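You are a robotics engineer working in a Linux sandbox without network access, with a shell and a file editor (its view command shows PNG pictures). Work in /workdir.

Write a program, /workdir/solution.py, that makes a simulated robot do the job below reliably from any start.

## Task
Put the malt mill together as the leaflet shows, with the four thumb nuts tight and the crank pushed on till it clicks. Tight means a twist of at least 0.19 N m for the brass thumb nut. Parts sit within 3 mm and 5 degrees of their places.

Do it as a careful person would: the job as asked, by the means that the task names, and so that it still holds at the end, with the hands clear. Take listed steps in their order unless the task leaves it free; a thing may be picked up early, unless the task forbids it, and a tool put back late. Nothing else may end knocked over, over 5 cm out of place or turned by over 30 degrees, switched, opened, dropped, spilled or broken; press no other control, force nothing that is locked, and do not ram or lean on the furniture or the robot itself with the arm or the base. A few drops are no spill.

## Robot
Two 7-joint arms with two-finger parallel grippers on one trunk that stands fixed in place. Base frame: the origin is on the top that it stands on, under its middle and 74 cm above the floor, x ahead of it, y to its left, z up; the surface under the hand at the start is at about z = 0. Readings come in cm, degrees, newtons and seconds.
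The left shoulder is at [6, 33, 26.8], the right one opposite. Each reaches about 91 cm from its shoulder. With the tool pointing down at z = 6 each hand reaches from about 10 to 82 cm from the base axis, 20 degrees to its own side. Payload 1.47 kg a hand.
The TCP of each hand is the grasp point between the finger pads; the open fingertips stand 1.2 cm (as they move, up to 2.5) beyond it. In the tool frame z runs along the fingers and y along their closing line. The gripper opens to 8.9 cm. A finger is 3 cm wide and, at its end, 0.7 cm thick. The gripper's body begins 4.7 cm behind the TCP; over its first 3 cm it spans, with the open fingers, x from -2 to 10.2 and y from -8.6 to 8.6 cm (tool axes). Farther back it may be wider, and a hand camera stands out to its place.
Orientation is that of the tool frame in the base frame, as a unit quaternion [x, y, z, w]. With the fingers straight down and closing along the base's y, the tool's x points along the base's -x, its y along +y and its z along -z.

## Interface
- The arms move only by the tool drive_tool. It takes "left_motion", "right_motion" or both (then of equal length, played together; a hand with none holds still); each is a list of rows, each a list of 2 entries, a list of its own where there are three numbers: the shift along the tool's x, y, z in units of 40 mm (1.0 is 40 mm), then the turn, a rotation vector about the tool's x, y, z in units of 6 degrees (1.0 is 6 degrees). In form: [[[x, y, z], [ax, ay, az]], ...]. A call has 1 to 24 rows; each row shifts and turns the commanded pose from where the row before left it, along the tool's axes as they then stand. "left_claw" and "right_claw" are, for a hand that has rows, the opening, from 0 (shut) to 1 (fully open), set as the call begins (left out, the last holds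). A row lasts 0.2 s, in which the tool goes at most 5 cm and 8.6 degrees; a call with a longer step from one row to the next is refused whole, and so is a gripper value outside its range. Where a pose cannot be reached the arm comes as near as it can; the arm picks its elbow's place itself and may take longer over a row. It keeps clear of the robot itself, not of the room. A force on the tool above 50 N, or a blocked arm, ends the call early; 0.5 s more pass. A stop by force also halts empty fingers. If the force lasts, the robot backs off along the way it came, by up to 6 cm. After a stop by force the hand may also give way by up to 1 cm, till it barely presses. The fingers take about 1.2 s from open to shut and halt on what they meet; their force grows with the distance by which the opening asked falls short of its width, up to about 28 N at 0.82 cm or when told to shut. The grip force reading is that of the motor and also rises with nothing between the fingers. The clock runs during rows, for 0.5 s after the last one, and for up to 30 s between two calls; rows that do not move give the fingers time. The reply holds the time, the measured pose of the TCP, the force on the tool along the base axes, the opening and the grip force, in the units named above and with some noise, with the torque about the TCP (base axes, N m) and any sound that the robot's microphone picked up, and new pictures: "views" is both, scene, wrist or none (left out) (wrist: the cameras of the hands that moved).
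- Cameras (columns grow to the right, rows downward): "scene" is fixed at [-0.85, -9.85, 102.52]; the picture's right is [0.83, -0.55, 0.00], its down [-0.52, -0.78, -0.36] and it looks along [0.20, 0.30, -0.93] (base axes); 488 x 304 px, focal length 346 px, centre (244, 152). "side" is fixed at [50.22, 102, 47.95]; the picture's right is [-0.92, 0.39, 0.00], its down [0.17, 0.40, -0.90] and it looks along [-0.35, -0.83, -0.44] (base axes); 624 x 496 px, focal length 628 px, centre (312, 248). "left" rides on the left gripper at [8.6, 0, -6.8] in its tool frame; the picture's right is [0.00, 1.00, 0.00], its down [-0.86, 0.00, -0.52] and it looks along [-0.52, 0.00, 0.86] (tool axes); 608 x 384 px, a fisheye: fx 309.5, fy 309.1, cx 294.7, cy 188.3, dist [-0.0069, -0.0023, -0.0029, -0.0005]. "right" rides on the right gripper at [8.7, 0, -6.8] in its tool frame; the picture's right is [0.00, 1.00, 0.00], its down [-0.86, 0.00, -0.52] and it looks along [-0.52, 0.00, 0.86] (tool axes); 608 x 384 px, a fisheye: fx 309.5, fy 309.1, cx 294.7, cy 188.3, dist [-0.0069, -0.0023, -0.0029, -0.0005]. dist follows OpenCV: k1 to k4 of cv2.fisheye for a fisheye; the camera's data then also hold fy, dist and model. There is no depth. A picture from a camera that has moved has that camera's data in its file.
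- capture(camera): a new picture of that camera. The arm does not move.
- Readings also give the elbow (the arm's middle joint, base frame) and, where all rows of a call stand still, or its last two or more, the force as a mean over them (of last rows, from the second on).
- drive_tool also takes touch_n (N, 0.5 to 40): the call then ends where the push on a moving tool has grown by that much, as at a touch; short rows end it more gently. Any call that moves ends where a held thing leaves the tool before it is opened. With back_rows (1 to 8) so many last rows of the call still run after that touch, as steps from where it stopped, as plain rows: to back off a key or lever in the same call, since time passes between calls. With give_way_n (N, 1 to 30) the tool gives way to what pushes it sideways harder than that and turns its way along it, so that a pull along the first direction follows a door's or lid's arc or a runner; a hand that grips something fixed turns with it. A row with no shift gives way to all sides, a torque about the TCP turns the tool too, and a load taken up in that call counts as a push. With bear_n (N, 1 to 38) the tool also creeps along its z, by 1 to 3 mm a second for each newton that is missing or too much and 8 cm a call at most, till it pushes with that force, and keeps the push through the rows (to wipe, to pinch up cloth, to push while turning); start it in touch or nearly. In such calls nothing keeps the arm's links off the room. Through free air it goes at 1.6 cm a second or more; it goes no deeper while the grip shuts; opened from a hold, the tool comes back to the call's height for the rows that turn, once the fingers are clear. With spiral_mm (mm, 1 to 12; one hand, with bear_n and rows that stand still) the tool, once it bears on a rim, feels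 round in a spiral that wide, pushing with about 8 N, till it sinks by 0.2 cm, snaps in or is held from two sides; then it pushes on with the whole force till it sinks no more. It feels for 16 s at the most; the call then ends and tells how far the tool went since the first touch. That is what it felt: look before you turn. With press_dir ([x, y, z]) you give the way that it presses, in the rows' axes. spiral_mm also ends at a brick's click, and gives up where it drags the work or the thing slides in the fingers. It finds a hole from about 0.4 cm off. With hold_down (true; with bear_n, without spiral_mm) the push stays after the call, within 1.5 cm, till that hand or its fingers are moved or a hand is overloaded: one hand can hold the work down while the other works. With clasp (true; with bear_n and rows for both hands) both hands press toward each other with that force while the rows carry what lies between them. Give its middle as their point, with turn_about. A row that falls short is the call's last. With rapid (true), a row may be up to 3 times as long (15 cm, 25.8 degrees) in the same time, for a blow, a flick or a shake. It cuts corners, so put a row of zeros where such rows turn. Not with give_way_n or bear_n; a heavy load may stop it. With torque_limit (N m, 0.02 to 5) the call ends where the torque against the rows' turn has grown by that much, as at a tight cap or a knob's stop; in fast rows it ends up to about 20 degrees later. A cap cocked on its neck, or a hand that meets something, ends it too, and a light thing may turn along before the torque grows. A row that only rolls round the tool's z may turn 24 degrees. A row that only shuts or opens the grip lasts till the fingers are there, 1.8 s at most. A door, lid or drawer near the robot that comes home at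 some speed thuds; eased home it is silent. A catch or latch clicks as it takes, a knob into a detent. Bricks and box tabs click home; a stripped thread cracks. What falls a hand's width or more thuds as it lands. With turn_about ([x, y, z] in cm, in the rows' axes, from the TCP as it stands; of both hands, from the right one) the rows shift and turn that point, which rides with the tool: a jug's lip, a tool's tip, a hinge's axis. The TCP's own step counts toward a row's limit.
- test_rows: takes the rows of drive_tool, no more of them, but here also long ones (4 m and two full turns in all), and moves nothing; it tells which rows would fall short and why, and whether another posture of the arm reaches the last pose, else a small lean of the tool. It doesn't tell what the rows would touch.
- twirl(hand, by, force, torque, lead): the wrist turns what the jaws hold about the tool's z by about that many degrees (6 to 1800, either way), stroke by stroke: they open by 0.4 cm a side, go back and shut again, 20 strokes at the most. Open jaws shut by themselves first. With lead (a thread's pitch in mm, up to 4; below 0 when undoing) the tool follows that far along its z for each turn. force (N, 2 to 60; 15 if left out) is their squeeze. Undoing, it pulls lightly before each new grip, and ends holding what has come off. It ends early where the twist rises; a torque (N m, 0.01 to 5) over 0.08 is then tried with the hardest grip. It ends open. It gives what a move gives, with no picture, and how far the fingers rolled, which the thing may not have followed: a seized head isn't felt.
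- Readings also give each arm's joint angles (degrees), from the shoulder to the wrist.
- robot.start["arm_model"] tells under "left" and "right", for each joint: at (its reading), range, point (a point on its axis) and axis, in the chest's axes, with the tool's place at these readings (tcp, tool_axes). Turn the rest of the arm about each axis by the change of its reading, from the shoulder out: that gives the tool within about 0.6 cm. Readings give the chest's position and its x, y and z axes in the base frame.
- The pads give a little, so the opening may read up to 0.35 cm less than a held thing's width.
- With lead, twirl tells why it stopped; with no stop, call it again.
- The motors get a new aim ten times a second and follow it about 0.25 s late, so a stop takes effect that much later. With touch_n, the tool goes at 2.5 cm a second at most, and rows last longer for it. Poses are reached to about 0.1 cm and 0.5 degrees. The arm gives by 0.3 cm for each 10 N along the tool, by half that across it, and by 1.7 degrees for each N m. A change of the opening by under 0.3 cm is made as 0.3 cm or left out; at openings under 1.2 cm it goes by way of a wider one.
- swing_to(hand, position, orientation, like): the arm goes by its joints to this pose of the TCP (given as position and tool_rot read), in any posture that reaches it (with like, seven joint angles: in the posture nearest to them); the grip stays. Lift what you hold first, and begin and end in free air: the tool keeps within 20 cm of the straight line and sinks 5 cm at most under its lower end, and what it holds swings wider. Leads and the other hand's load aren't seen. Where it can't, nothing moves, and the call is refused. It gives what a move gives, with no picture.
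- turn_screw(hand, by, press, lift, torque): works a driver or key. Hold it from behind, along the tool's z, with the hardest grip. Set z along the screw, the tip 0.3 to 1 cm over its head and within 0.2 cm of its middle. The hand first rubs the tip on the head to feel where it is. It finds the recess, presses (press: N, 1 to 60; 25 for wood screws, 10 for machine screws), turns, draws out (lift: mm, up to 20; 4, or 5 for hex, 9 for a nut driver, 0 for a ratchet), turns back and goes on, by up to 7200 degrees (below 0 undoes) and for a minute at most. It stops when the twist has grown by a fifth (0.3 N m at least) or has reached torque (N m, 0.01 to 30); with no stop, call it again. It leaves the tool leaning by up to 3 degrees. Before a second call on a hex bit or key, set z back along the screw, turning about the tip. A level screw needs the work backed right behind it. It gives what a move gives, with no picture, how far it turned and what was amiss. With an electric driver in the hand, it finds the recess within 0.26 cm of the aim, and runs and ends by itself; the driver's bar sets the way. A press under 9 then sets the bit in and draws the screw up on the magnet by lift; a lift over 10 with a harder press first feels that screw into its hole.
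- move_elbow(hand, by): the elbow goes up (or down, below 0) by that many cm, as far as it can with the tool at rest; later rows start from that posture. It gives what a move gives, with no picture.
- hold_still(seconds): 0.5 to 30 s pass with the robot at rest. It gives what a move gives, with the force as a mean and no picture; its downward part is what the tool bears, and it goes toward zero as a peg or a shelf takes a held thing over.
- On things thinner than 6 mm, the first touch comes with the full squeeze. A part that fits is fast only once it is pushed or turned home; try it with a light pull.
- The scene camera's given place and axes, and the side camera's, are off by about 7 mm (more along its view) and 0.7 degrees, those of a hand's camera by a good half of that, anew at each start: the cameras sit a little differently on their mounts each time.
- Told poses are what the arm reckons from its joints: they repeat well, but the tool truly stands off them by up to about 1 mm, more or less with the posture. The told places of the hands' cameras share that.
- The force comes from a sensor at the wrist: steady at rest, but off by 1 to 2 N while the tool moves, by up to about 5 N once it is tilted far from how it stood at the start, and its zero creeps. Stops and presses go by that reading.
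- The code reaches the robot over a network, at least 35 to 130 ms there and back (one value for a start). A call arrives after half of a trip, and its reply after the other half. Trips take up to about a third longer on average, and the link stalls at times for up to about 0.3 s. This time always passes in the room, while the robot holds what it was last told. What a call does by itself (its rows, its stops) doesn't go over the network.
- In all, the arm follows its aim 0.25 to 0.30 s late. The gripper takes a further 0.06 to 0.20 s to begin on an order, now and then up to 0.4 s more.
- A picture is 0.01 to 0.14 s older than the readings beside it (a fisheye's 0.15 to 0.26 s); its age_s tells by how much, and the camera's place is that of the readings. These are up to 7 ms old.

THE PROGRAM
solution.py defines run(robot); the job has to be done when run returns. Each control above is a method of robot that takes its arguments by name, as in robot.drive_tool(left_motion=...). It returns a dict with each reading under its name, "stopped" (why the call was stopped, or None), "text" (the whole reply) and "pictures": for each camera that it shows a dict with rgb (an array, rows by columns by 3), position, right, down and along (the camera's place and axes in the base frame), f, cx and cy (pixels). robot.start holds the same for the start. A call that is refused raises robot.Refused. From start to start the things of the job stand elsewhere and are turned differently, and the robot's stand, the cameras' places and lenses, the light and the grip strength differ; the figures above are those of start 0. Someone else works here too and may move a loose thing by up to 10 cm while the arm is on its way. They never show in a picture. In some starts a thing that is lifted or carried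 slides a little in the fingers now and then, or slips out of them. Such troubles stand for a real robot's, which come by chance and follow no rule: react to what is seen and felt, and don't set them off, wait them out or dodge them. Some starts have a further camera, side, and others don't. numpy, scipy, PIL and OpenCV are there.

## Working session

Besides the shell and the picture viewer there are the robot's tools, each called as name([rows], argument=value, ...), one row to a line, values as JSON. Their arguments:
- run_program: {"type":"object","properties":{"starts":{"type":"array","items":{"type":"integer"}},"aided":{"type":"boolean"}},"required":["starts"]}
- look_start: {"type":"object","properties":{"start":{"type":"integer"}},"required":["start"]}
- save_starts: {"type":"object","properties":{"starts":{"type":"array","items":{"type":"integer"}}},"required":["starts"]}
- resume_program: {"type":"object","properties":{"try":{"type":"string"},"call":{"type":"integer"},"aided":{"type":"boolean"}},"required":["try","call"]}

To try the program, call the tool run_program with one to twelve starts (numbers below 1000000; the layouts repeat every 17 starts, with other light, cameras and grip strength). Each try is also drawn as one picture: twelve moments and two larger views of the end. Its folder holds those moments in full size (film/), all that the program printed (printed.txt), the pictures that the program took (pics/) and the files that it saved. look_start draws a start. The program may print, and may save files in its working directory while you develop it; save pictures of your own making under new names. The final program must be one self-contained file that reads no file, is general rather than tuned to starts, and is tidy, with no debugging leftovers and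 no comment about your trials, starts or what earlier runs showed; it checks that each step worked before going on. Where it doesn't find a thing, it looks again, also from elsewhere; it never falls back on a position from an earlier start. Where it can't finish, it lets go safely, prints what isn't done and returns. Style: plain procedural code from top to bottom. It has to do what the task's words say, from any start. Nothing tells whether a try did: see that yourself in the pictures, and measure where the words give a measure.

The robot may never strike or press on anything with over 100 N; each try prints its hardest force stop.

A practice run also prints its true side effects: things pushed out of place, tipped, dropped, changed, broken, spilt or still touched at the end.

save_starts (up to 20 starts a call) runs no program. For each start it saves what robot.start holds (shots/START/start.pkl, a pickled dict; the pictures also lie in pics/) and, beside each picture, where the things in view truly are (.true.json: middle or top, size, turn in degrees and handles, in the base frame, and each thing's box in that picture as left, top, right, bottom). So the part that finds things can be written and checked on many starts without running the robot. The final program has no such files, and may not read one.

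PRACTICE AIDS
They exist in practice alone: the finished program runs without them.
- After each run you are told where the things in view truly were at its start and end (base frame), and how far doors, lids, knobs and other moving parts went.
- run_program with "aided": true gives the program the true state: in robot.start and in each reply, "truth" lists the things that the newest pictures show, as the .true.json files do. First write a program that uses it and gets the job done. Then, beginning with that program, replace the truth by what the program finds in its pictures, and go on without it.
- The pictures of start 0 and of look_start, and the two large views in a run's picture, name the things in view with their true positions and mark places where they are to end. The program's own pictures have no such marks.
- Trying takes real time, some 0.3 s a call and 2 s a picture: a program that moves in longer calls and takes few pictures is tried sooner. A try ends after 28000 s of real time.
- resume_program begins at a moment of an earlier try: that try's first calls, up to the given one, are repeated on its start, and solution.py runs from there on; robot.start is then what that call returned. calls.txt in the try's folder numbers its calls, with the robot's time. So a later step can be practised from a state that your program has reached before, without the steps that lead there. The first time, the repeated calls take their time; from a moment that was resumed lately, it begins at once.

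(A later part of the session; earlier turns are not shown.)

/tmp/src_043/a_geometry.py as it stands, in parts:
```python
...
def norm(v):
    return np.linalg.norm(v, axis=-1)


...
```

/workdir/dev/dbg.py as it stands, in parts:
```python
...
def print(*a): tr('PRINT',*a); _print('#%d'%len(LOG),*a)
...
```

run_program(starts=[298,299,300,301,302,303,304,305,306,307,308,309])

```text
start 298: the program ran to its end; ended at 1026 s after 574 calls; force stops 0; side effects: none; picture: runs/043_start298/film.png
truly, at the start (base frame, cm): mill frame middle [30.4, 18.0, 7.3], turned -96.0 degrees; bronze bearing block middle [11.9, 12.1, 1.1], turned -58.0 degrees; black bearing bar middle [36.8, 35.3, 1.4], turned -67.0 degrees; bronze bearing block middle [21.7, 36.5, 1.1], turned -87.0 degrees; black bearing bar middle [37.2, 47.6, 1.4], turned 178.0 degrees; long drive roller middle [21.4, -10.8, 2.2], turned 179.0 degrees; short idler roller middle [28.4, -9.8, 2.2], turned 179.0 degrees; grain hopper middle [22.2, 51.3, 5.0], turned 17.0 degrees; brass thumb nut middle [13.1, -16.0, 0.9], turned -108.0 degrees; brass thumb nut middle [36.4, -1.5, 0.9], turned -164.0 degrees; brass thumb nut middle [36.3, -14.4, 0.9], turned -81.0 degrees; brass thumb nut middle [43.6, 13.2, 0.9], turned -78.0 degrees; red handled crank middle [48.1, -8.8, 1.2], turned -13.0 degrees; mill leaflet middle [58.8, 23.8, 13.3], turned -88.0 degrees; roller cradle middle [24.8, -9.7, 1.1], turned -91.0 degrees
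truly, at the end (base frame, cm): mill frame middle [29.0, 15.1, 7.3], turned -60.0 degrees; bronze bearing block middle [26.0, 20.3, 9.9], turned -60.0 degrees; black bearing bar middle [26.0, 20.3, 12.4], turned -60.0 degrees; bronze bearing block middle [32.0, 9.9, 9.9], turned -60.0 degrees; black bearing bar middle [32.0, 10.0, 12.4], turned -60.0 degrees; long drive roller middle [28.2, 13.4, 11.0], turned -150.0 degrees; short idler roller middle [30.3, 16.1, 11.0], turned -150.0 degrees; grain hopper middle [29.0, 15.0, 17.6], turned -60.0 degrees; brass thumb nut middle [30.1, 22.7, 13.4], turned -77.0 degrees; brass thumb nut middle [36.1, 12.3, 13.4], turned 172.0 degrees; brass thumb nut middle [21.8, 17.9, 13.4], turned -47.0 degrees; brass thumb nut middle [27.8, 7.5, 13.4], turned -111.0 degrees; red handled crank middle [34.6, 2.3, 7.3], turned -150.0 degrees; blue bung middle [20.7, 77.5, 1.6], turned 90.0 degrees; yellow bung middle [20.7, 63.5, 1.6], turned 90.0 degrees; red dust cap middle [28.0, 77.5, 0.6], turned 90.0 degrees
The mill is put together.

start 299: the program ran to its end; ended at 1046 s after 576 calls; force stops 0; side effects: none; picture: runs/043_start299/film.png
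truly, at the start (base frame, cm): mill frame middle [29.7, 16.8, 7.3], turned -94.0 degrees; bronze bearing block middle [13.5, 10.7, 1.1], turned 17.0 degrees; black bearing bar middle [39.1, 30.7, 1.4], turned -78.0 degrees; bronze bearing block middle [5.1, 20.8, 1.1], turned 79.0 degrees; black bearing bar middle [37.9, 36.1, 1.4], turned -85.0 degrees; long drive roller middle [13.6, -13.7, 2.2], turned -179.0 degrees; short idler roller middle [20.6, -12.4, 2.2], turned -179.0 degrees; grain hopper middle [37.3, 46.9, 5.0], turned -11.0 degrees; brass thumb nut middle [18.1, 1.0, 0.9], turned -102.0 degrees; brass thumb nut middle [45.9, 15.5, 0.9], turned -93.0 degrees; brass thumb nut middle [39.9, -2.6, 0.9], turned 123.0 degrees; brass thumb nut middle [40.9, 14.1, 0.9], turned -176.0 degrees; red handled crank middle [30.7, -12.9, 1.2], turned 12.0 degrees; mill leaflet middle [60.1, 14.6, 13.3], turned -89.0 degrees; roller cradle middle [17.0, -12.5, 1.1], turned -89.0 degrees
truly, at the end (base frame, cm): mill frame middle [28.0, 13.1, 7.3], turned -66.0 degrees; bronze bearing block middle [25.5, 18.5, 9.9], turned 114.0 degrees; black bearing bar middle [25.5, 18.6, 12.4], turned -66.0 degrees; bronze bearing block middle [30.4, 7.6, 9.9], turned -66.0 degrees; black bearing bar middle [30.4, 7.6, 12.4], turned -66.0 degrees; long drive roller middle [27.0, 11.5, 11.0], turned -156.0 degrees; short idler roller middle [29.4, 13.7, 11.0], turned -156.0 degrees; grain hopper middle [28.0, 13.1, 17.6], turned -66.0 degrees; brass thumb nut middle [21.2, 16.6, 13.4], turned -105.0 degrees; brass thumb nut middle [26.1, 5.7, 13.4], turned 145.0 degrees; brass thumb nut middle [34.9, 9.6, 13.4], turned 94.0 degrees; brass thumb nut middle [29.9, 20.6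, 13.4], turned 180.0 degrees; red handled crank middle [32.2, -0.1, 7.3], turned -157.0 degrees; blue bung middle [20.7, 77.5, 1.6], turned 90.0 degrees; red dust cap middle [28.0, 77.5, 0.6], turned 90.0 degrees; white airlock bell middle [34.7, 70.5, 2.1], turned 90.0 degrees
Mishap: the bar is not where it was
The mill is put together.

start 300: the program ran to its end; ended at 1218 s after 681 calls; force stops 0; side effects: none; picture: runs/043_start300/film.png
truly, at the start (base frame, cm): mill frame middle [22.5, 23.0, 7.3], turned 82.0 degrees; bronze bearing block middle [23.1, 36.5, 1.1], turned -92.0 degrees; black bearing bar middle [36.5, 10.0, 1.4], turned -155.0 degrees; bronze bearing block middle [22.5, 41.2, 1.1], turned -99.0 degrees; black bearing bar middle [40.9, 31.6, 1.4], turned -136.0 degrees; long drive roller middle [20.8, -6.7, 2.2], turned -165.0 degrees; short idler roller middle [27.2, -3.8, 2.2], turned -165.0 degrees; grain hopper middle [22.7, 54.5, 5.0], turned 28.0 degrees; brass thumb nut middle [24.9, 10.4, 0.9], turned -116.0 degrees; brass thumb nut middle [38.2, 20.9, 0.9], turned 164.0 degrees; brass thumb nut middle [43.9, 21.3, 0.9], turned 53.0 degrees; brass thumb nut middle [11.3, 3.0, 0.9], turned 135.0 degrees; red handled crank middle [41.8, -8.2, 1.2], turned -20.0 degrees; mill leaflet middle [58.2, 22.2, 13.3], turned -88.0 degrees; red banded airlock middle [42.2, 68.5, 5.5], turned 90.0 degrees; white airlock bell middle [34.7, 68.5, 2.1], turned 90.0 degrees
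truly, at the end (base frame, cm): mill frame middle [28.1, 16.8, 7.3], turned -51.0 degrees; bronze bearing block middle [24.2, 21.5, 9.9], turned -51.0 degrees; black bearing bar middle [24.3, 21.5, 12.4], turned 129.0 degrees; bronze bearing block middle [31.9, 12.1, 9.9], turned -51.0 degrees; black bearing bar middle [31.9, 12.1, 12.4], turned -51.0 degrees; long drive roller middle [27.6, 15.0, 11.0], turned -141.0 degrees; short idler roller middle [29.4, 17.6, 11.0], turned -141.0 degrees; grain hopper middle [28.1, 16.7, 17.6], turned -50.0 degrees; brass thumb nut middle [20.6, 18.4, 13.4], turned -131.0 degrees; brass thumb nut middle [28.0, 24.5, 13.4], turned 116.0 degrees; brass thumb nut middle [35.6, 15.2, 13.4], turned 66.0 degrees; brass thumb nut middle [28.2, 9.1, 13.4], turned 115.0 degrees; red handled crank middle [35.5, 5.0, 7.3], turned -141.0 degrees; red bung middle [20.7, 75.5, 1.6], turned 90.0 degrees; yellow dust cap middle [28.0, 75.5, 0.6], turned 90.0 degrees; blue dust cap middle [28.0, 68.5, 0.6], turned 90.0 degrees
Mishap: the block has slipped out of the fingers
The mill is put together.

start 301: the program ran to its end; ended at 1018 s after 596 calls; force stops 0; side effects: none; picture: runs/043_start301/film.png
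truly, at the start (base frame, cm): mill frame middle [26.8, 17.9, 7.3], turned 180.0 degrees; bronze bearing block middle [11.7, 17.4, 1.1], turned -17.0 degrees; black bearing bar middle [22.9, 35.0, 1.4], turned 83.0 degrees; bronze bearing block middle [14.6, 49.1, 1.1], turned -4.0 degrees; black bearing bar middle [46.4, 44.5, 1.4], turned 179.0 degrees; long drive roller middle [17.9, -7.2, 2.2], turned 178.0 degrees; short idler roller middle [24.9, -6.3, 2.2], turned 178.0 degrees; grain hopper middle [33.7, 48.9, 5.0], turned 63.0 degrees; brass thumb nut middle [34.1, 32.8, 0.9], turned -119.0 degrees; brass thumb nut middle [7.1, 3.6, 0.9], turned 80.0 degrees; brass thumb nut middle [31.2, -17.0, 0.9], turned 23.0 degrees; brass thumb nut middle [46.9, -3.8, 0.9], turned -16.0 degrees; red handled crank middle [37.1, -1.2, 1.2], turned 29.0 degrees; mill leaflet middle [59.4, 22.5, 13.3], turned -87.0 degrees; roller cradle middle [21.3, -6.2, 1.1], turned -92.0 degrees; red banded airlock middle [42.2, 68.5, 5.5], turned 90.0 degrees
truly, at the end (base frame, cm): mill frame middle [28.9, 16.0, 7.3], turned -60.0 degrees; bronze bearing block middle [25.9, 21.1, 9.9], turned -60.0 degrees; black bearing bar middle [25.9, 21.1, 12.4], turned 120.0 degrees; bronze bearing block middle [31.9, 10.8, 9.9], turned -60.0 degrees; black bearing bar middle [32.0, 10.8, 12.4], turned 120.0 degrees; long drive roller middle [28.1, 14.2, 11.0], turned -150.0 degrees; short idler roller middle [30.2, 16.8, 11.0], turned -150.0 degrees; grain hopper middle [28.9, 16.0, 17.6], turned 121.0 degrees; brass thumb nut middle [27.8, 8.4, 13.4], turned -53.0 degrees; brass thumb nut middle [30.0, 23.6, 13.4], turned 57.0 degrees; brass thumb nut middle [36.1, 13.2, 13.4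], turned 22.0 degrees; brass thumb nut middle [21.7, 18.7, 13.4], turned 48.0 degrees; red handled crank middle [34.5, 3.2, 7.3], turned -151.0 degrees; red bung middle [20.7, 75.5, 1.6], turned 90.0 degrees; yellow bung middle [20.7, 68.5, 1.6], turned 90.0 degrees; blue bung middle [20.7, 82.5, 1.6], turned 90.0 degrees
The mill is put together.

start 302: the program ran to its end; ended at 1046 s after 616 calls; force stops 0; side effects: none; picture: runs/043_start302/film.png
truly, at the start (base frame, cm): mill frame middle [29.5, 12.9, 7.3], turned -178.0 degrees; bronze bearing block middle [21.5, 30.2, 1.1], turned -66.0 degrees; black bearing bar middle [35.8, 28.9, 1.4], turned -103.0 degrees; bronze bearing block middle [21.5, 40.2, 1.1], turned -105.0 degrees; black bearing bar middle [36.9, 36.6, 1.4], turned -88.0 degrees; long drive roller middle [22.2, -7.0, 2.2], turned 171.0 degrees; short idler roller middle [29.3, -7.0, 2.2], turned 171.0 degrees; grain hopper middle [25.0, 52.3, 5.0], turned -170.0 degrees; brass thumb nut middle [9.6, -0.9, 0.9], turned -168.0 degrees; brass thumb nut middle [5.2, 19.0, 0.9], turned 164.0 degrees; brass thumb nut middle [21.1, 23.7, 0.9], turned 90.0 degrees; brass thumb nut middle [14.5, 15.1, 0.9], turned -63.0 degrees; red handled crank middle [40.4, -9.3, 1.2], turned 17.0 degrees; mill leaflet middle [59.8, 23.2, 13.3], turned -88.0 degrees; roller cradle middle [25.8, -6.4, 1.1], turned -99.0 degrees; red banded airlock middle [42.2, 68.5, 5.5], turned 90.0 degrees
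truly, at the end (base frame, cm): mill frame middle [30.0, 15.2, 7.3], turned -60.0 degrees; bronze bearing block middle [27.0, 20.3, 9.9], turned -59.0 degrees; black bearing bar middle [27.1, 20.3, 12.4], turned -60.0 degrees; bronze bearing block middle [33.1, 10.0, 9.9], turned -60.0 degrees; black bearing bar middle [33.2, 10.0, 12.4], turned -60.0 degrees; long drive roller middle [29.2, 13.5, 11.0], turned -149.0 degrees; short idler roller middle [31.4, 16.1, 11.0], turned -149.0 degrees; grain hopper middle [30.1, 15.1, 17.6], turned 120.0 degrees; brass thumb nut middle [37.2, 12.4, 13.4], turned 52.0 degrees; brass thumb nut middle [28.9, 7.6, 13.4], turned 8.0 degrees; brass thumb nut middle [22.8, 17.9, 13.4], turned -84.0 degrees; red handled crank middle [35.7, 2.4, 7.3], turned -150.0 degrees; red bung middle [20.7, 75.5, 1.6], turned 90.0 degrees; yellow bung middle [20.7, 68.5, 1.6], turned 90.0 degrees; yellow dust cap middle [28.0, 75.5, 0.6], turned 90.0 degrees; blue dust cap middle [28.0, 68.5, 0.6], turned 90.0 degrees
The mill is put together.

start 303: the program ran to its end; ended at 1416 s after 681 calls; force stops 0; side effects: none; picture: runs/043_start303/film.png
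truly, at the start (base frame, cm): mill frame middle [28.8, 25.7, 7.3], turned -87.0 degrees; bronze bearing block middle [44.4, 13.3, 1.1], turned 7.0 degrees; black bearing bar middle [43.8, 26.9, 1.4], turned 142.0 degrees; bronze bearing block middle [20.8, 44.6, 1.1], turned -87.0 degrees; black bearing bar middle [37.1, 48.4, 1.4], turned -80.0 degrees; long drive roller middle [21.1, -2.3, 2.2], turned 169.0 degrees; short idler roller middle [28.2, -2.4, 2.2], turned 169.0 degrees; grain hopper middle [20.5, 57.2, 5.0], turned 86.0 degrees; brass thumb nut middle [30.6, 39.5, 0.9], turned 136.0 degrees; brass thumb nut middle [15.9, 23.1, 0.9], turned 138.0 degrees; brass thumb nut middle [13.0, 17.8, 0.9], turned -152.0 degrees; brass thumb nut middle [11.8, 8.3, 0.9], turned -157.0 degrees; red handled crank middle [46.4, -0.6, 1.2], turned 13.0 degrees; mill leaflet middle [59.7, 30.7, 13.3], turned -90.0 degrees; red banded airlock middle [42.2, 73.5, 5.5], turned 90.0 degrees; roller cradle middle [24.7, -1.8, 1.1], turned -101.0 degrees
truly, at the end (base frame, cm): mill frame middle [31.2, 19.3, 7.3], turned -72.0 degrees; bronze bearing block middle [29.5, 24.9, 9.9], turned 108.0 degrees; black bearing bar middle [33.2, 13.6, 12.4], turned 108.0 degrees; bronze bearing block middle [33.1, 13.7, 9.9], turned -72.0 degrees; black bearing bar middle [29.5, 25.0, 12.4], turned -73.0 degrees; long drive roller middle [30.2, 17.8, 11.0], turned -162.0 degrees; short idler roller middle [32.8, 19.9, 11.0], turned -162.0 degrees; grain hopper middle [31.4, 19.3, 17.6], turned -73.0 degrees; brass thumb nut middle [28.5, 12.1, 13.4], turned 35.0 degrees; brass thumb nut middle [34.0, 26.5, 13.4], turned 103.0 degrees; brass thumb nut middle [37.7, 15.0,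 13.4], turned 165.0 degrees; brass thumb nut middle [24.8, 23.5, 13.4], turned 165.0 degrees; red handled crank middle [34.1, 5.6, 7.3], turned 22.0 degrees; yellow bung middle [20.7, 73.5, 1.6], turned 90.0 degrees; red bung middle [20.7, 80.5, 1.6], turned 90.0 degrees; yellow dust cap middle [28.0, 80.5, 0.6], turned 90.0 degrees
Mishap: the fingers cannot get round the nut
Mishap: stopped (left hand): the held thing left the tool; the commanded pose is now the measured one
Mishap: stopped (left hand): the held thing left the tool; the commanded pose is now the measured one
Mishap: the hopper on its side has slipped out of the fingers
The mill is put together.

start 304: the program ran to its end; ended at 1280 s after 715 calls; force stops 0; side effects: none; picture: runs/043_start304/film.png
truly, at the start (base frame, cm): mill frame middle [25.8, 14.9, 7.3], turned -91.0 degrees; bronze bearing block middle [17.1, 43.1, 1.1], turned 169.0 degrees; black bearing bar middle [38.1, 20.7, 1.4], turned 173.0 degrees; bronze bearing block middle [10.2, 15.7, 1.1], turned 137.0 degrees; black bearing bar middle [27.2, 34.6, 1.4], turned -93.0 degrees; long drive roller middle [15.6, -13.8, 2.2], turned 174.0 degrees; short idler roller middle [22.7, -13.3, 2.2], turned 174.0 degrees; grain hopper middle [33.0, 47.3, 5.0], turned 161.0 degrees; brass thumb nut middle [6.2, -5.9, 0.9], turned 83.0 degrees; brass thumb nut middle [29.8, -0.2, 0.9], turned 174.0 degrees; brass thumb nut middle [22.7, 1.9, 0.9], turned 112.0 degrees; brass thumb nut middle [32.7, -11.0, 0.9], turned -164.0 degrees; red handled crank middle [41.5, -11.0, 1.2], turned -6.0 degrees; mill leaflet middle [54.1, 17.0, 13.3], turned -90.0 degrees; roller cradle middle [19.1, -12.9, 1.1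], turned -96.0 degrees
truly, at the end (base frame, cm): mill frame middle [26.9, 14.2, 7.3], turned -90.0 degrees; bronze bearing block middle [27.0, 8.2, 9.9], turned 91.0 degrees; black bearing bar middle [26.9, 20.3, 12.4], turned 90.0 degrees; bronze bearing block middle [26.9, 20.2, 9.9], turned 90.0 degrees; black bearing bar middle [27.0, 8.3, 12.4], turned -90.0 degrees; long drive roller middle [25.4, 13.1, 11.0], turned -180.0 degrees; short idler roller middle [28.5, 14.2, 11.0], turned -180.0 degrees; grain hopper middle [26.9, 14.2, 17.6], turned -90.0 degrees; brass thumb nut middle [31.6, 20.2, 13.4], turned 173.0 degrees; brass thumb nut middle [22.1, 8.2, 13.4], turned 175.0 degrees; brass thumb nut middle [31.7, 8.2, 13.4], turned 43.0 degrees; brass thumb nut middle [22.0, 20.2, 13.4], turned -130.0 degrees; red handled crank middle [25.4, 0.3, 7.3], turned 180.0 degrees; red bung middle [15.7, 70.5, 1.6], turned 90.0 degrees; blue banded airlock middle [37.2, 70.5, 5.5], turned 90.0 degrees; blue bung middle [15.7, 77.5, 1.6], turned 90.0 degrees
Mishap: the nut has slipped out of the fingers
The mill is put together.

start 305: the program ran to its end; ended at 1459 s after 761 calls; force stops 0; side effects: none; picture: runs/043_start305/film.png
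truly, at the start (base frame, cm): mill frame middle [30.1, 23.4, 7.3], turned 13.0 degrees; bronze bearing block middle [8.7, 16.4, 1.1], turned -89.0 degrees; black bearing bar middle [47.3, 30.8, 1.4], turned 178.0 degrees; bronze bearing block middle [27.9, 46.7, 1.1], turned -9.0 degrees; black bearing bar middle [31.3, 36.5, 1.4], turned -90.0 degrees; long drive roller middle [21.0, -9.9, 2.2], turned 172.0 degrees; short idler roller middle [28.1, -9.7, 2.2], turned 172.0 degrees; grain hopper middle [39.6, 52.7, 5.0], turned -96.0 degrees; brass thumb nut middle [32.4, 8.2, 0.9], turned 25.0 degrees; brass thumb nut middle [5.3, 10.3, 0.9], turned -70.0 degrees; brass thumb nut middle [8.7, 22.9, 0.9], turned -58.0 degrees; brass thumb nut middle [26.8, 7.5, 0.9], turned 27.0 degrees; red handled crank middle [42.4, 5.1, 1.2], turned 18.0 degrees; red banded airlock middle [42.2, 68.5, 5.5], turned 90.0 degrees; white airlock bell middle [34.7, 68.5, 2.1], turned 90.0 degrees; mill leaflet middle [60.1, 10.4, 13.3], turned -89.0 degrees
truly, at the end (base frame, cm): mill frame middle [31.9, 22.0, 7.3], turned -78.0 degrees; bronze bearing block middle [33.2, 16.3, 9.9], turned -78.0 degrees; black bearing bar middle [30.8, 27.8, 12.4], turned -78.0 degrees; bronze bearing block middle [30.7, 27.9, 9.9], turned 102.0 degrees; black bearing bar middle [33.3, 16.1, 12.4], turned -77.0 degrees; long drive roller middle [30.7, 20.6, 11.0], turned -168.0 degrees; short idler roller middle [33.6, 22.5, 11.0], turned -168.0 degrees; grain hopper middle [32.0, 22.1, 17.6], turned 102.0 degrees; brass thumb nut middle [28.5, 15.1, 13.4], turned 9.0 degrees; brass thumb nut middle [26.0, 26.9, 13.4], turned -144.0 degrees; brass thumb nut middle [35.4, 28.9, 13.4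], turned -15.0 degrees; brass thumb nut middle [37.9, 17.2, 13.4], turned 13.0 degrees; red handled crank middle [33.4, 8.1, 7.3], turned 18.0 degrees; white airlock bell middle [34.7, 75.5, 2.1], turned 90.0 degrees; white airlock bell middle [34.7, 68.5, 2.1], turned 90.0 degrees; red dust cap middle [28.0, 82.5, 0.6], turned 90.0 degrees
Mishap: the block has slipped out of the fingers
Mishap: stopped (right hand): the held thing left the tool; the commanded pose is now the measured one
Mishap: the drive is not where it was
Mishap: stopped (left hand): the held thing left the tool; the commanded pose is now the measured one
The mill is put together.

start 306: the program ran to its end; ended at 1122 s after 622 calls; force stops 0; side effects: none; picture: runs/043_start306/film.png
truly, at the start (base frame, cm): mill frame middle [33.3, 16.6, 7.3], turned 94.0 degrees; bronze bearing block middle [20.6, 33.4, 1.1], turned -56.0 degrees; black bearing bar middle [36.3, 33.8, 1.4], turned 90.0 degrees; bronze bearing block middle [17.9, 45.5, 1.1], turned 85.0 degrees; black bearing bar middle [36.1, 38.5, 1.4], turned -100.0 degrees; long drive roller middle [21.9, -10.5, 2.2], turned 169.0 degrees; short idler roller middle [29.0, -10.7, 2.2], turned 169.0 degrees; grain hopper middle [40.4, 54.5, 5.0], turned 32.0 degrees; brass thumb nut middle [5.9, -7.8, 0.9], turned 116.0 degrees; brass thumb nut middle [10.0, 16.8, 0.9], turned -28.0 degrees; brass thumb nut middle [5.8, 10.8, 0.9], turned -66.0 degrees; brass thumb nut middle [17.0, 7.4, 0.9], turned 160.0 degrees; red handled crank middle [41.3, -3.8, 1.2], turned -25.0 degrees; mill leaflet middle [59.1, 22.0, 13.3], turned -90.0 degrees; red banded airlock middle [42.2, 68.5, 5.5], turned 90.0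 degrees; roller cradle middle [25.5, -10.0, 1.1], turned -101.0 degrees
truly, at the end (base frame, cm): mill frame middle [28.9, 15.2, 7.3], turned -61.0 degrees; bronze bearing block middle [26.1, 20.4, 9.9], turned -61.0 degrees; black bearing bar middle [31.9, 10.0, 12.4], turned 119.0 degrees; bronze bearing block middle [31.9, 9.9, 9.9], turned 119.0 degrees; black bearing bar middle [26.0, 20.5, 12.4], turned -61.0 degrees; long drive roller middle [28.2, 13.5, 11.0], turned -151.0 degrees; short idler roller middle [30.4, 16.0, 11.0], turned -151.0 degrees; grain hopper middle [28.9, 15.1, 17.6], turned 119.0 degrees; brass thumb nut middle [30.2, 22.7, 13.4], turned 116.0 degrees; brass thumb nut middle [27.6, 7.6, 13.4], turned -149.0 degrees; brass thumb nut middle [36.0, 12.2, 13.4], turned -151.0 degrees; brass thumb nut middle [21.8, 18.1, 13.4], turned 136.0 degrees; red handled crank middle [34.4, 2.3, 7.3], turned -171.0 degrees; red bung middle [20.7, 75.5, 1.6], turned 90.0 degrees; blue bung middle [20.7, 82.5, 1.6], turned 90.0 degrees; yellow dust cap middle [28.0, 75.5, 0.6], turned 90.0 degrees
Mishap: the bar is not where it was
The mill is put together.

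start 307: the program ran to its end; ended at 1166 s after 655 calls; force stops 0; side effects: none; picture: runs/043_start307/film.png
truly, at the start (base frame, cm): mill frame middle [27.8, 21.1, 7.3], turned 3.0 degrees; bronze bearing block middle [9.2, 12.5, 1.1], turned -33.0 degrees; black bearing bar middle [39.3, 8.0, 1.4], turned 87.0 degrees; bronze bearing block middle [42.6, 28.6, 1.1], turned -8.0 degrees; black bearing bar middle [39.7, 40.0, 1.4], turned -66.0 degrees; long drive roller middle [17.9, -5.7, 2.2], turned -167.0 degrees; short idler roller middle [24.4, -2.9, 2.2], turned -167.0 degrees; grain hopper middle [42.4, 52.2, 5.0], turned -1.0 degrees; brass thumb nut middle [43.7, 16.2, 0.9], turned -84.0 degrees; brass thumb nut middle [23.5, 33.8, 0.9], turned 90.0 degrees; brass thumb nut middle [8.1, 24.7, 0.9], turned 27.0 degrees; brass thumb nut middle [30.3, 35.9, 0.9], turned -126.0 degrees; red handled crank middle [36.0, -10.0, 1.2], turned 9.0 degrees; mill leaflet middle [59.0, 20.8, 13.3], turned -89.0 degrees; red banded airlock middle [42.2, 68.5, 5.5], turned 90.0 degrees; white airlock bell middle [34.7, 68.5, 2.1], turned 90.0 degrees
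truly, at the end (base frame, cm): mill frame middle [30.0, 19.0, 7.3], turned -84.0 degrees; bronze bearing block middle [30.7, 13.1, 9.9], turned -84.0 degrees; black bearing bar middle [29.5, 25.0, 12.4], turned 96.0 degrees; bronze bearing block middle [29.5, 25.0, 9.9], turned -84.0 degrees; black bearing bar middle [30.7, 13.1, 12.4], turned -84.0 degrees; long drive roller middle [28.7, 17.9, 11.0], turned -174.0 degrees; short idler roller middle [31.7, 19.1, 11.0], turned 6.0 degrees; grain hopper middle [30.0, 19.0, 17.6], turned 96.0 degrees; brass thumb nut middle [24.6, 24.5, 13.4], turned -163.0 degrees; brass thumb nut middle [25.8, 12.6, 13.4], turned 8.0 degrees; brass thumb nut middle [34.2, 25.5, 13.4], turned 37.0 degrees; brass thumb nut middle [35.4, 13.6, 13.4], turned 176.0 degrees; red handled crank middle [29.9, 5.1, 7.3], turned -177.0 degrees; white airlock bell middle [34.7, 75.5, 2.1], turned 90.0 degrees; white airlock bell middle [34.7, 68.5, 2.1], turned 90.0 degrees; blue banded airlock middle [42.2, 75.5, 5.5], turned 90.0 degrees
Mishap: the frame has slipped out of the fingers
The mill is put together.

start 308: the program ran to its end; ended at 1336 s after 780 calls; force stops 0; side effects: none; picture: runs/043_start308/film.png
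truly, at the start (base frame, cm): mill frame middle [22.4, 28.0, 7.3], turned -85.0 degrees; bronze bearing block middle [13.6, 40.1, 1.1], turned -88.0 degrees; black bearing bar middle [32.6, 40.0, 1.4], turned -86.0 degrees; bronze bearing block middle [33.6, 46.3, 1.1], turned -93.0 degrees; black bearing bar middle [42.3, 58.3, 1.4], turned 166.0 degrees; long drive roller middle [19.6, -3.7, 2.2], turned -175.0 degrees; short idler roller middle [26.5, -1.9, 2.2], turned -175.0 degrees; grain hopper middle [19.3, 58.0, 5.0], turned -14.0 degrees; brass thumb nut middle [7.6, 23.1, 0.9], turned -161.0 degrees; brass thumb nut middle [29.9, 15.4, 0.9], turned 59.0 degrees; brass thumb nut middle [10.4, 0.6, 0.9], turned -173.0 degrees; brass thumb nut middle [37.0, 26.1, 0.9], turned 178.0 degrees; red handled crank middle [40.1, 6.8, 1.2], turned 20.0 degrees; red banded airlock middle [42.2, 73.5, 5.5], turned 90.0 degrees; white airlock bell middle [34.7, 73.5, 2.1], turned 90.0 degrees; mill leaflet middle [58.8, 26.3, 13.3], turned -87.0 degrees
truly, at the end (base frame, cm): mill frame middle [29.0, 19.2, 7.3], turned -47.0 degrees; bronze bearing block middle [33.1, 14.8, 9.9], turned -48.0 degrees; black bearing bar middle [24.9, 23.6, 12.4], turned -47.0 degrees; bronze bearing block middle [24.9, 23.5, 9.9], turned -47.0 degrees; black bearing bar middle [33.1, 14.8, 12.4], turned 132.0 degrees; long drive roller middle [28.6, 17.4, 11.0], turned -137.0 degrees; short idler roller middle [30.1, 20.3, 11.0], turned -137.0 degrees; grain hopper middle [28.9, 19.1, 17.6], turned -47.0 degrees; brass thumb nut middle [36.6, 18.0, 13.4], turned 154.0 degrees; brass thumb nut middle [21.4, 20.4, 13.4], turned 77.0 degrees; brass thumb nut middle [29.5, 11.5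, 13.4], turned 142.0 degrees; brass thumb nut middle [28.5, 26.9, 13.4], turned 90.0 degrees; red handled crank middle [37.2, 7.9, 7.3], turned -137.0 degrees; yellow bung middle [20.7, 73.5, 1.6], turned 90.0 degrees; blue dust cap middle [28.0, 73.5, 0.6], turned 90.0 degrees; yellow dust cap middle [28.0, 80.5, 0.6], turned 90.0 degrees
Mishap: the nut has slipped out of the fingers
The mill is put together.

start 309: the program ran to its end; ended at 1104 s after 627 calls; force stops 0; side effects: none; picture: runs/043_start309/film.png
truly, at the start (base frame, cm): mill frame middle [18.4, 19.1, 7.3], turned 93.0 degrees; bronze bearing block middle [23.7, 40.8, 1.1], turned 50.0 degrees; black bearing bar middle [33.7, 28.6, 1.4], turned -123.0 degrees; bronze bearing block middle [42.6, 32.9, 1.1], turned -177.0 degrees; black bearing bar middle [40.1, 16.1, 1.4], turned -62.0 degrees; long drive roller middle [21.6, -8.0, 2.2], turned -178.0 degrees; short idler roller middle [28.5, -6.6, 2.2], turned -178.0 degrees; grain hopper middle [30.0, 53.9, 5.0], turned -178.0 degrees; brass thumb nut middle [43.5, 22.8, 0.9], turned -11.0 degrees; brass thumb nut middle [37.0, 37.2, 0.9], turned -95.0 degrees; brass thumb nut middle [12.6, 4.6, 0.9], turned 84.0 degrees; brass thumb nut middle [29.4, 7.4, 0.9], turned -82.0 degrees; red handled crank middle [38.9, 1.8, 1.2], turned -2.0 degrees; mill leaflet middle [60.0, 21.5, 13.3], turned -90.0 degrees; red banded airlock middle [42.2, 68.5, 5.5], turned 90.0 degrees; white airlock bell middle [34.7, 68.5, 2.1], turned 90.0 degrees
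truly, at the end (base frame, cm): mill frame middle [26.9, 15.1, 7.3], turned -61.0 degrees; bronze bearing block middle [29.9, 9.9, 9.9], turned 120.0 degrees; black bearing bar middle [29.9, 9.9, 12.4], turned -60.0 degrees; bronze bearing block middle [24.0, 20.3, 9.9], turned 120.0 degrees; black bearing bar middle [24.0, 20.4, 12.4], turned -61.0 degrees; long drive roller middle [26.1, 13.4, 11.0], turned -150.0 degrees; short idler roller middle [28.3, 16.0, 11.0], turned -150.0 degrees; grain hopper middle [26.9, 15.0, 17.6], turned 120.0 degrees; brass thumb nut middle [25.6, 7.5, 13.4], turned -99.0 degrees; brass thumb nut middle [28.1, 22.7, 13.4], turned -152.0 degrees; brass thumb nut middle [34.0, 12.2, 13.4], turned 56.0 degrees; brass thumb nut middle [19.7, 17.9, 13.4], turned -44.0 degrees; red handled crank middle [32.4, 2.2, 7.3], turned -151.0 degrees; red bung middle [20.7, 75.5, 1.6], turned 90.0 degrees; blue bung middle [20.7, 82.5, 1.6], turned 90.0 degrees; yellow dust cap middle [28.0, 75.5, 0.6], turned 90.0 degrees
The mill is put together.
```

```bash
cd /workdir; cmp solution.py /tmp/final_043.py && echo same; ls runs/043_start303 runs/043_start303/film; for s in 298 303 305; do echo == $s; cat runs/043_start$s/printed.txt; done; head -5 runs/043_start303/calls.txt; tail -12 runs/043_start303/calls.txt | cut -c1-260
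```

```text
same
runs/043_start303:
calls.txt
film
film.png
pics
printed.txt
solution.py

runs/043_start303/film:
00_0s.png
01_37s.png
02_99s.png
03_169s.png
04_234s.png
05_332s.png
06_457s.png
07_632s.png
08_829s.png
09_1035s.png
10_1218s.png
11_1416s.png
== 298
The mill is put together.
== 303
Mishap: the fingers cannot get round the nut
Mishap: stopped (left hand): the held thing left the tool; the commanded pose is now the measured one
Mishap: stopped (left hand): the held thing left the tool; the commanded pose is now the measured one
Mishap: the hopper on its side has slipped out of the fingers
The mill is put together.
== 305
Mishap: the block has slipped out of the fingers
Mishap: stopped (right hand): the held thing left the tool; the commanded pose is now the measured one
Mishap: the drive is not where it was
Mishap: stopped (left hand): the held thing left the tool; the commanded pose is now the measured one
The mill is put together.
1 3.7 s swing_to
2 7.0 s swing_to
3 7.9 s drive_tool
4 11.6 s swing_to
5 12.4 s drive_tool
670 1393.9 s drive_tool
671 1395.4 s drive_tool
672 1398.9 s swing_to
673 1400.8 s drive_tool
674 1402.3 s swing_to
675 1405.9 s drive_tool
676 1408.0 s drive_tool
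677 1409.3 s drive_tool
678 1410.7 s drive_tool
679 1412.2 s drive_tool
680 1413.7 s drive_tool
681 1416.4 s swing_to
```

View /workdir/runs/043_start303/film.png

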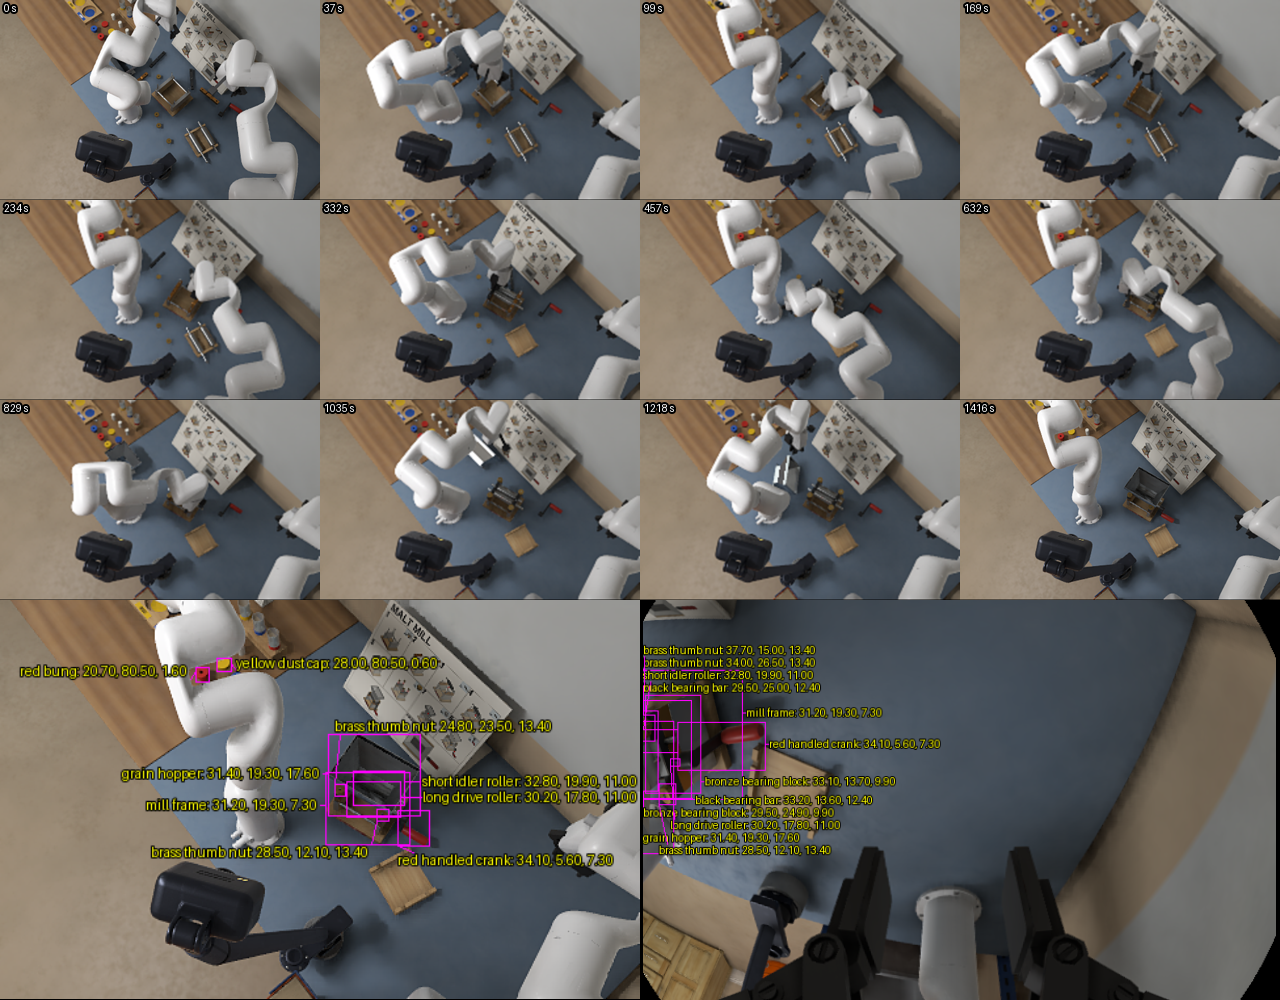

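```bash
cd /workdir; cat > /tmp/m.py <<'E'
import numpy as np
# frame, blocks(2), bars(2), drive, idler, hopper, nuts, crank  (x, y) from the run's report
D={
298:((29.0,15.1,-60),[(26.0,20.3),(32.0,9.9)],[(26.0,20.3),(32.0,10.0)],(28.2,13.4),(30.3,16.1),(29.0,15.0),[(30.1,22.7),(36.1,12.3),(21.8,17.9),(27.8,7.5)],(34.6,2.3)),
299:((28.0,13.1,-66),[(25.5,18.5),(30.4,7.6)],[(25.5,18.6),(30.4,7.6)],(27.0,11.5),(29.4,13.7),(28.0,13.1),[(21.2,16.6),(26.1,5.7),(34.9,9.6),(29.9,20.6)],(32.2,-0.1)),
300:((28.1,16.8,-51),[(24.2,21.5),(31.9,12.1)],[(24.3,21.5),(31.9,12.1)],(27.6,15.0),(29.4,17.6),(28.1,16.7),[(20.6,18.4),(28.0,24.5),(35.6,15.2),(28.2,9.1)],(35.5,5.0)),
301:((28.9,16.0,-60),[(25.9,21.1),(31.9,10.8)],[(25.9,21.1),(32.0,10.8)],(28.1,14.2),(30.2,16.8),(28.9,16.0),[(27.8,8.4),(30.0,23.6),(36.1,13.2),(21.7,18.7)],(34.5,3.2)),
302:((30.0,15.2,-60),[(27.0,20.3),(33.1,10.0)],[(27.1,20.3),(33.2,10.0)],(29.2,13.5),(31.4,16.1),(30.1,15.1),[(37.2,12.4),(28.9,7.6),(22.8,17.9)],(35.7,2.4)),
303:((31.2,19.3,-72),[(29.5,24.9),(33.1,13.7)],[(33.2,13.6),(29.5,25.0)],(30.2,17.8),(32.8,19.9),(31.4,19.3),[(28.5,12.1),(34.0,26.5),(37.7,15.0),(24.8,23.5)],(34.1,5.6)),
304:((26.9,14.2,-90),[(27.0,8.2),(26.9,20.2)],[(26.9,20.3),(27.0,8.3)],(25.4,13.1),(28.5,14.2),(26.9,14.2),[(31.6,20.2),(22.1,8.2),(31.7,8.2),(22.0,20.2)],(25.4,0.3)),
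305:((31.9,22.0,-78),[(33.2,16.3),(30.7,27.9)],[(30.8,27.8),(33.3,16.1)],(30.7,20.6),(33.6,22.5),(32.0,22.1),[(28.5,15.1),(26.0,26.9),(35.4,28.9),(37.9,17.2)],(33.4,8.1)),
306:((28.9,15.2,-61),[(26.1,20.4),(31.9,9.9)],[(31.9,10.0),(26.0,20.5)],(28.2,13.5),(30.4,16.0),(28.9,15.1),[(30.2,22.7),(27.6,7.6),(36.0,12.2),(21.8,18.1)],(34.4,2.3)),
307:((30.0,19.0,-84),[(30.7,13.1),(29.5,25.0)],[(29.5,25.0),(30.7,13.1)],(28.7,17.9),(31.7,19.1),(30.0,19.0),[(24.6,24.5),(25.8,12.6),(34.2,25.5),(35.4,13.6)],(29.9,5.1)),
308:((29.0,19.2,-47),[(33.1,14.8),(24.9,23.5)],[(24.9,23.6),(33.1,14.8)],(28.6,17.4),(30.1,20.3),(28.9,19.1),[(36.6,18.0),(21.4,20.4),(29.5,11.5),(28.5,26.9)],(37.2,7.9)),
309:((26.9,15.1,-61),[(29.9,9.9),(24.0,20.3)],[(29.9,9.9),(24.0,20.4)],(26.1,13.4),(28.3,16.0),(26.9,15.0),[(25.6,7.5),(28.1,22.7),(34.0,12.2),(19.7,17.9)],(32.4,2.2)),
}
np.set_printoptions(precision=2,suppress=True,linewidth=200)
for s,(f,bl,ba,dr,idl,ho,nu,cr) in D.items():
    a=np.radians(f[2]); R=np.array([[np.cos(a),np.sin(a)],[-np.sin(a),np.cos(a)]]); L=lambda p:(np.atleast_2d(p)-f[:2])@R.T
    e=lambda p,t:np.linalg.norm(abs(L(p))-t,axis=1).max()*10
    print(s,'mm: blocks %.1f bars %.1f hopper %.1f nuts %.1f'%(e(bl,(6,0)),e(ba,(6,0)),e(ho,(0,0)),e(nu,(6,4.8))),'drive',L(dr)[0],'idler',L(idl)[0],'crank',L(cr)[0])
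E
python3 /tmp/m.py; ls runs/043_start302/pics | tail -8; for s in $(seq 298 309); do echo $s $(grep -c twirl runs/043_start$s/calls.txt); done
```

```text
298 mm: blocks 0.0 bars 1.0 hopper 1.0 nuts 0.6 drive [ 1.07 -1.54] idler [-0.22  1.63] crank [13.89 -1.55]
299 mm: blocks 1.0 bars 0.6 hopper 0.0 nuts 0.8 drive [ 1.05 -1.56] idler [0.02 1.52] crank [13.77 -1.53]
300 mm: blocks 1.3 bars 0.4 hopper 1.0 nuts 0.6 drive [ 1.08 -1.52] idler [0.2  1.51] crank [13.83 -1.68]
301 mm: blocks 1.0 bars 1.0 hopper 0.0 nuts 1.1 drive [ 1.16 -1.59] idler [-0.04  1.53] crank [13.89 -1.55]
302 mm: blocks 1.0 bars 2.0 hopper 1.4 nuts 1.1 drive [ 1.07 -1.54] idler [-0.08  1.66] crank [13.94 -1.46]
303 mm: blocks 1.9 bars 1.5 hopper 2.0 nuts 1.1 drive [ 1.12 -1.41] idler [-0.08  1.71] crank [13.93 -1.48]
304 mm: blocks 1.0 bars 1.4 hopper 0.0 nuts 1.0 drive [ 1.1 -1.5] idler [0.  1.6] crank [13.9 -1.5]
305 mm: blocks 1.8 bars 1.6 hopper 1.4 nuts 0.9 drive [ 1.12 -1.46] idler [-0.14  1.77] crank [13.91 -1.42]
306 mm: blocks 1.2 bars 1.0 hopper 1.0 nuts 0.8 drive [ 1.15 -1.44] idler [0.03 1.7 ] crank [13.95 -1.44]
307 mm: blocks 1.3 bars 1.3 hopper 0.0 nuts 0.9 drive [ 0.96 -1.41] idler [0.08 1.7 ] crank [13.81 -1.55]
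308 mm: blocks 0.9 bars 0.1 hopper 1.4 nuts 0.9 drive [ 1.04 -1.52] idler [-0.05  1.55] crank [13.86 -1.71]
309 mm: blocks 1.0 bars 1.0 hopper 1.0 nuts 1.5 drive [ 1.1  -1.52] idler [-0.11  1.66] crank [13.95 -1.44]
604_right.json
604_right.png
607_right.json
607_right.png
612_right.json
612_right.png
614_right.json
614_right.png
298 0
299 0
300 0
301 0
302 0
303 0
304 0
305 0
306 0
307 0
308 0
309 0
```

View /workdir/runs/043_start302/film.png

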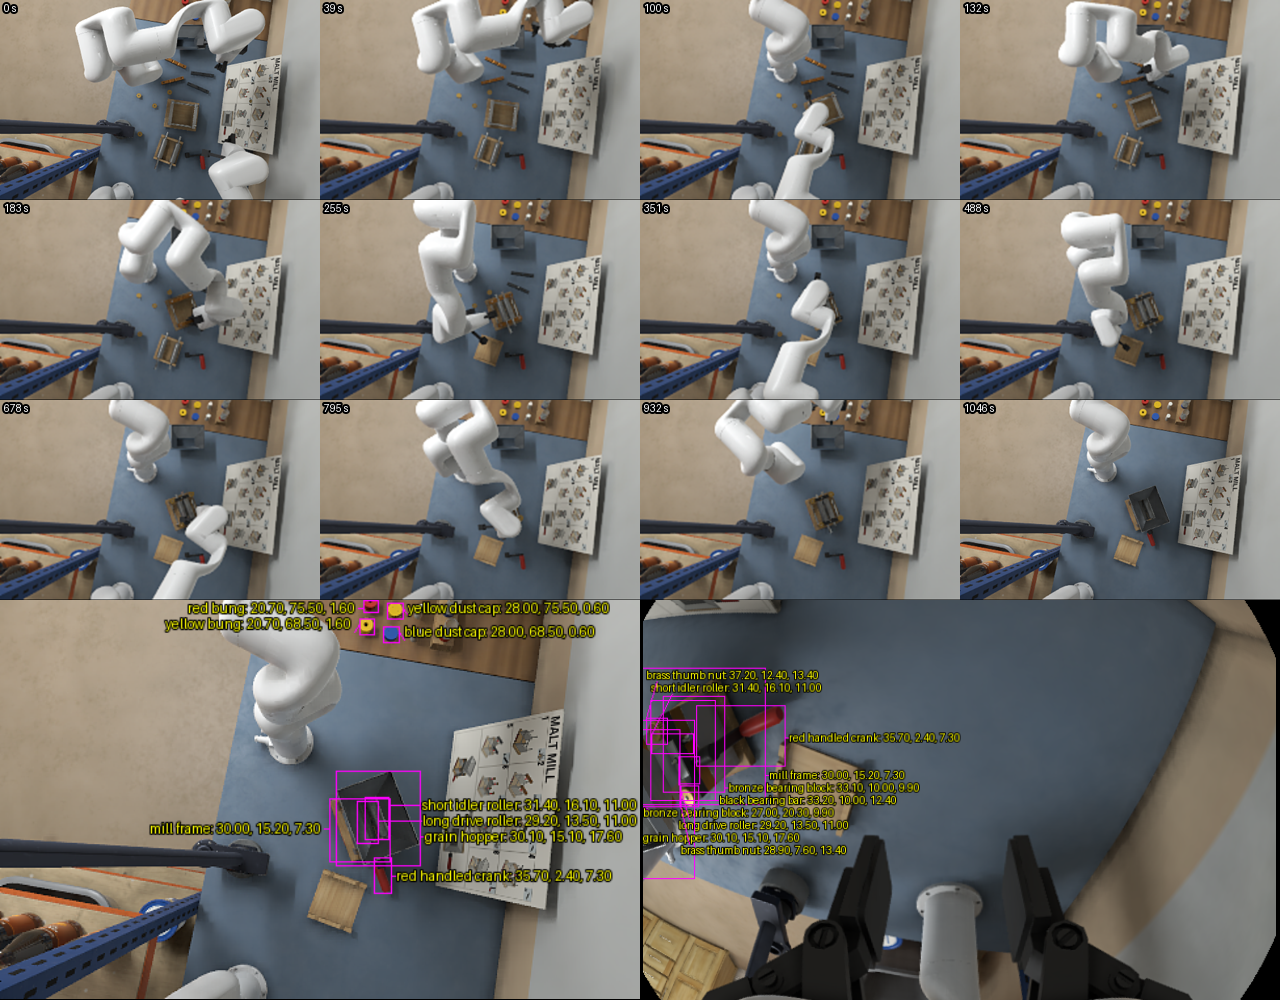

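```bash
cd /workdir; ls runs/043_start302/pics | grep png | tail -22 | tr '\n' ' '; awk '$2>860 && $2<990' runs/043_start302/calls.txt | tr '\n' ';' | cut -c1-1500; python3 - <<'E'
import cv2,glob,numpy as np
fs=sorted(f for f in glob.glob('/workdir/runs/043_start302/pics/*.png'))[-16:-4]
ims=[]
for f in fs:
    im=cv2.imread(f); im=cv2.resize(im,(456,288)); im=(255*(im/255.)**0.7).astype(np.uint8); cv2.putText(im,f.split('/')[-1],(4,16),0,0.5,(0,255,255),1); ims.append(im)
cv2.imwrite('/workdir/v/a.png',np.vstack([np.hstack(ims[i:i+3]) for i in range(0,12,3)]))
E
grep -n "0.19\|TIGHT\|def tighten\|click" solution.py | head -20
```

```text
320_left.png 324_left.png 328_left.png 347_left.png 350_left.png 353_left.png 360_left.png 362_left.png 367_left.png 372_right.png 423_right.png 473_left.png 539_left.png 583_left.png 586_left.png 592_left.png 594_left.png 599_left.png 604_right.png 607_right.png 612_right.png 614_right.png 498 860.4 s drive_tool;499 864.0 s drive_tool;500 864.7 s drive_tool;501 870.1 s drive_tool;502 873.9 s drive_tool;503 874.6 s drive_tool;504 880.0 s drive_tool;505 884.0 s drive_tool;506 884.8 s drive_tool;507 889.8 s drive_tool;508 893.3 s drive_tool;509 894.1 s drive_tool;510 898.5 s drive_tool;511 902.3 s drive_tool;512 903.0 s drive_tool;513 907.6 s drive_tool;514 911.8 s drive_tool;515 912.6 s drive_tool;516 915.8 s drive_tool;517 918.5 s drive_tool;518 919.3 s drive_tool;519 920.5 s drive_tool;520 921.2 s drive_tool;521 922.0 s drive_tool;522 922.8 s drive_tool;523 923.6 s drive_tool;524 924.3 s drive_tool;525 925.1 s drive_tool;526 925.9 s drive_tool;527 927.3 s drive_tool;528 928.7 s drive_tool;529 930.0 s drive_tool;530 932.0 s swing_to;531 932.8 s drive_tool;532 932.9 s test_rows;533 935.5 s drive_tool;534 936.3 s drive_tool;535 938.1 s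 drive_tool;536 939.5 s drive_tool;537 940.9 s drive_tool;538 943.2 s swing_to;539 944.1 s swing_to;540 944.9 s drive_tool;541 947.5 s drive_tool;542 948.3 s drive_tool;543 949.7 s drive_tool;544 952.0 s drive_tool;545 953.2 s drive_tool;546 954.6 s drive_tool;547 955.3 s drive_tool;548 957.6 s swing_to;549 959.9 s swing_to;550 960.7 s drive_tool;551 963.2 s swing_to;552 963.9 s drive_tool;553 964.0 s test_rows;554 966.4 s drive_tool;555 967.2 s drive_tool;556 968.9 s drive_tool;557 970.0 s drive_tool;558 971.4 s drive_tool;559 973.4 s swing_to;560 975.0 s drive_tool;561 977.3 s drive_tool;562 978.0 s drive_tool;563 979.2 s drive_too
1861:def tighten(job, spot):
1919:    """Step towards a push along the shaft, giving way to what would cock the hub; gives the push reached and whether it clicked."""
1929:    """Push the crank onto the drive shaft until it clicks, try it with a light pull, and slide the roller back to its middle."""
1936:    clicked = any(bear_on_hub(job, crank, push)[1] for push in np.linspace(8, 29, 24))
1939:    if not (clicked and holds):
1941:        raise Stuck('the crank has not clicked home')
```

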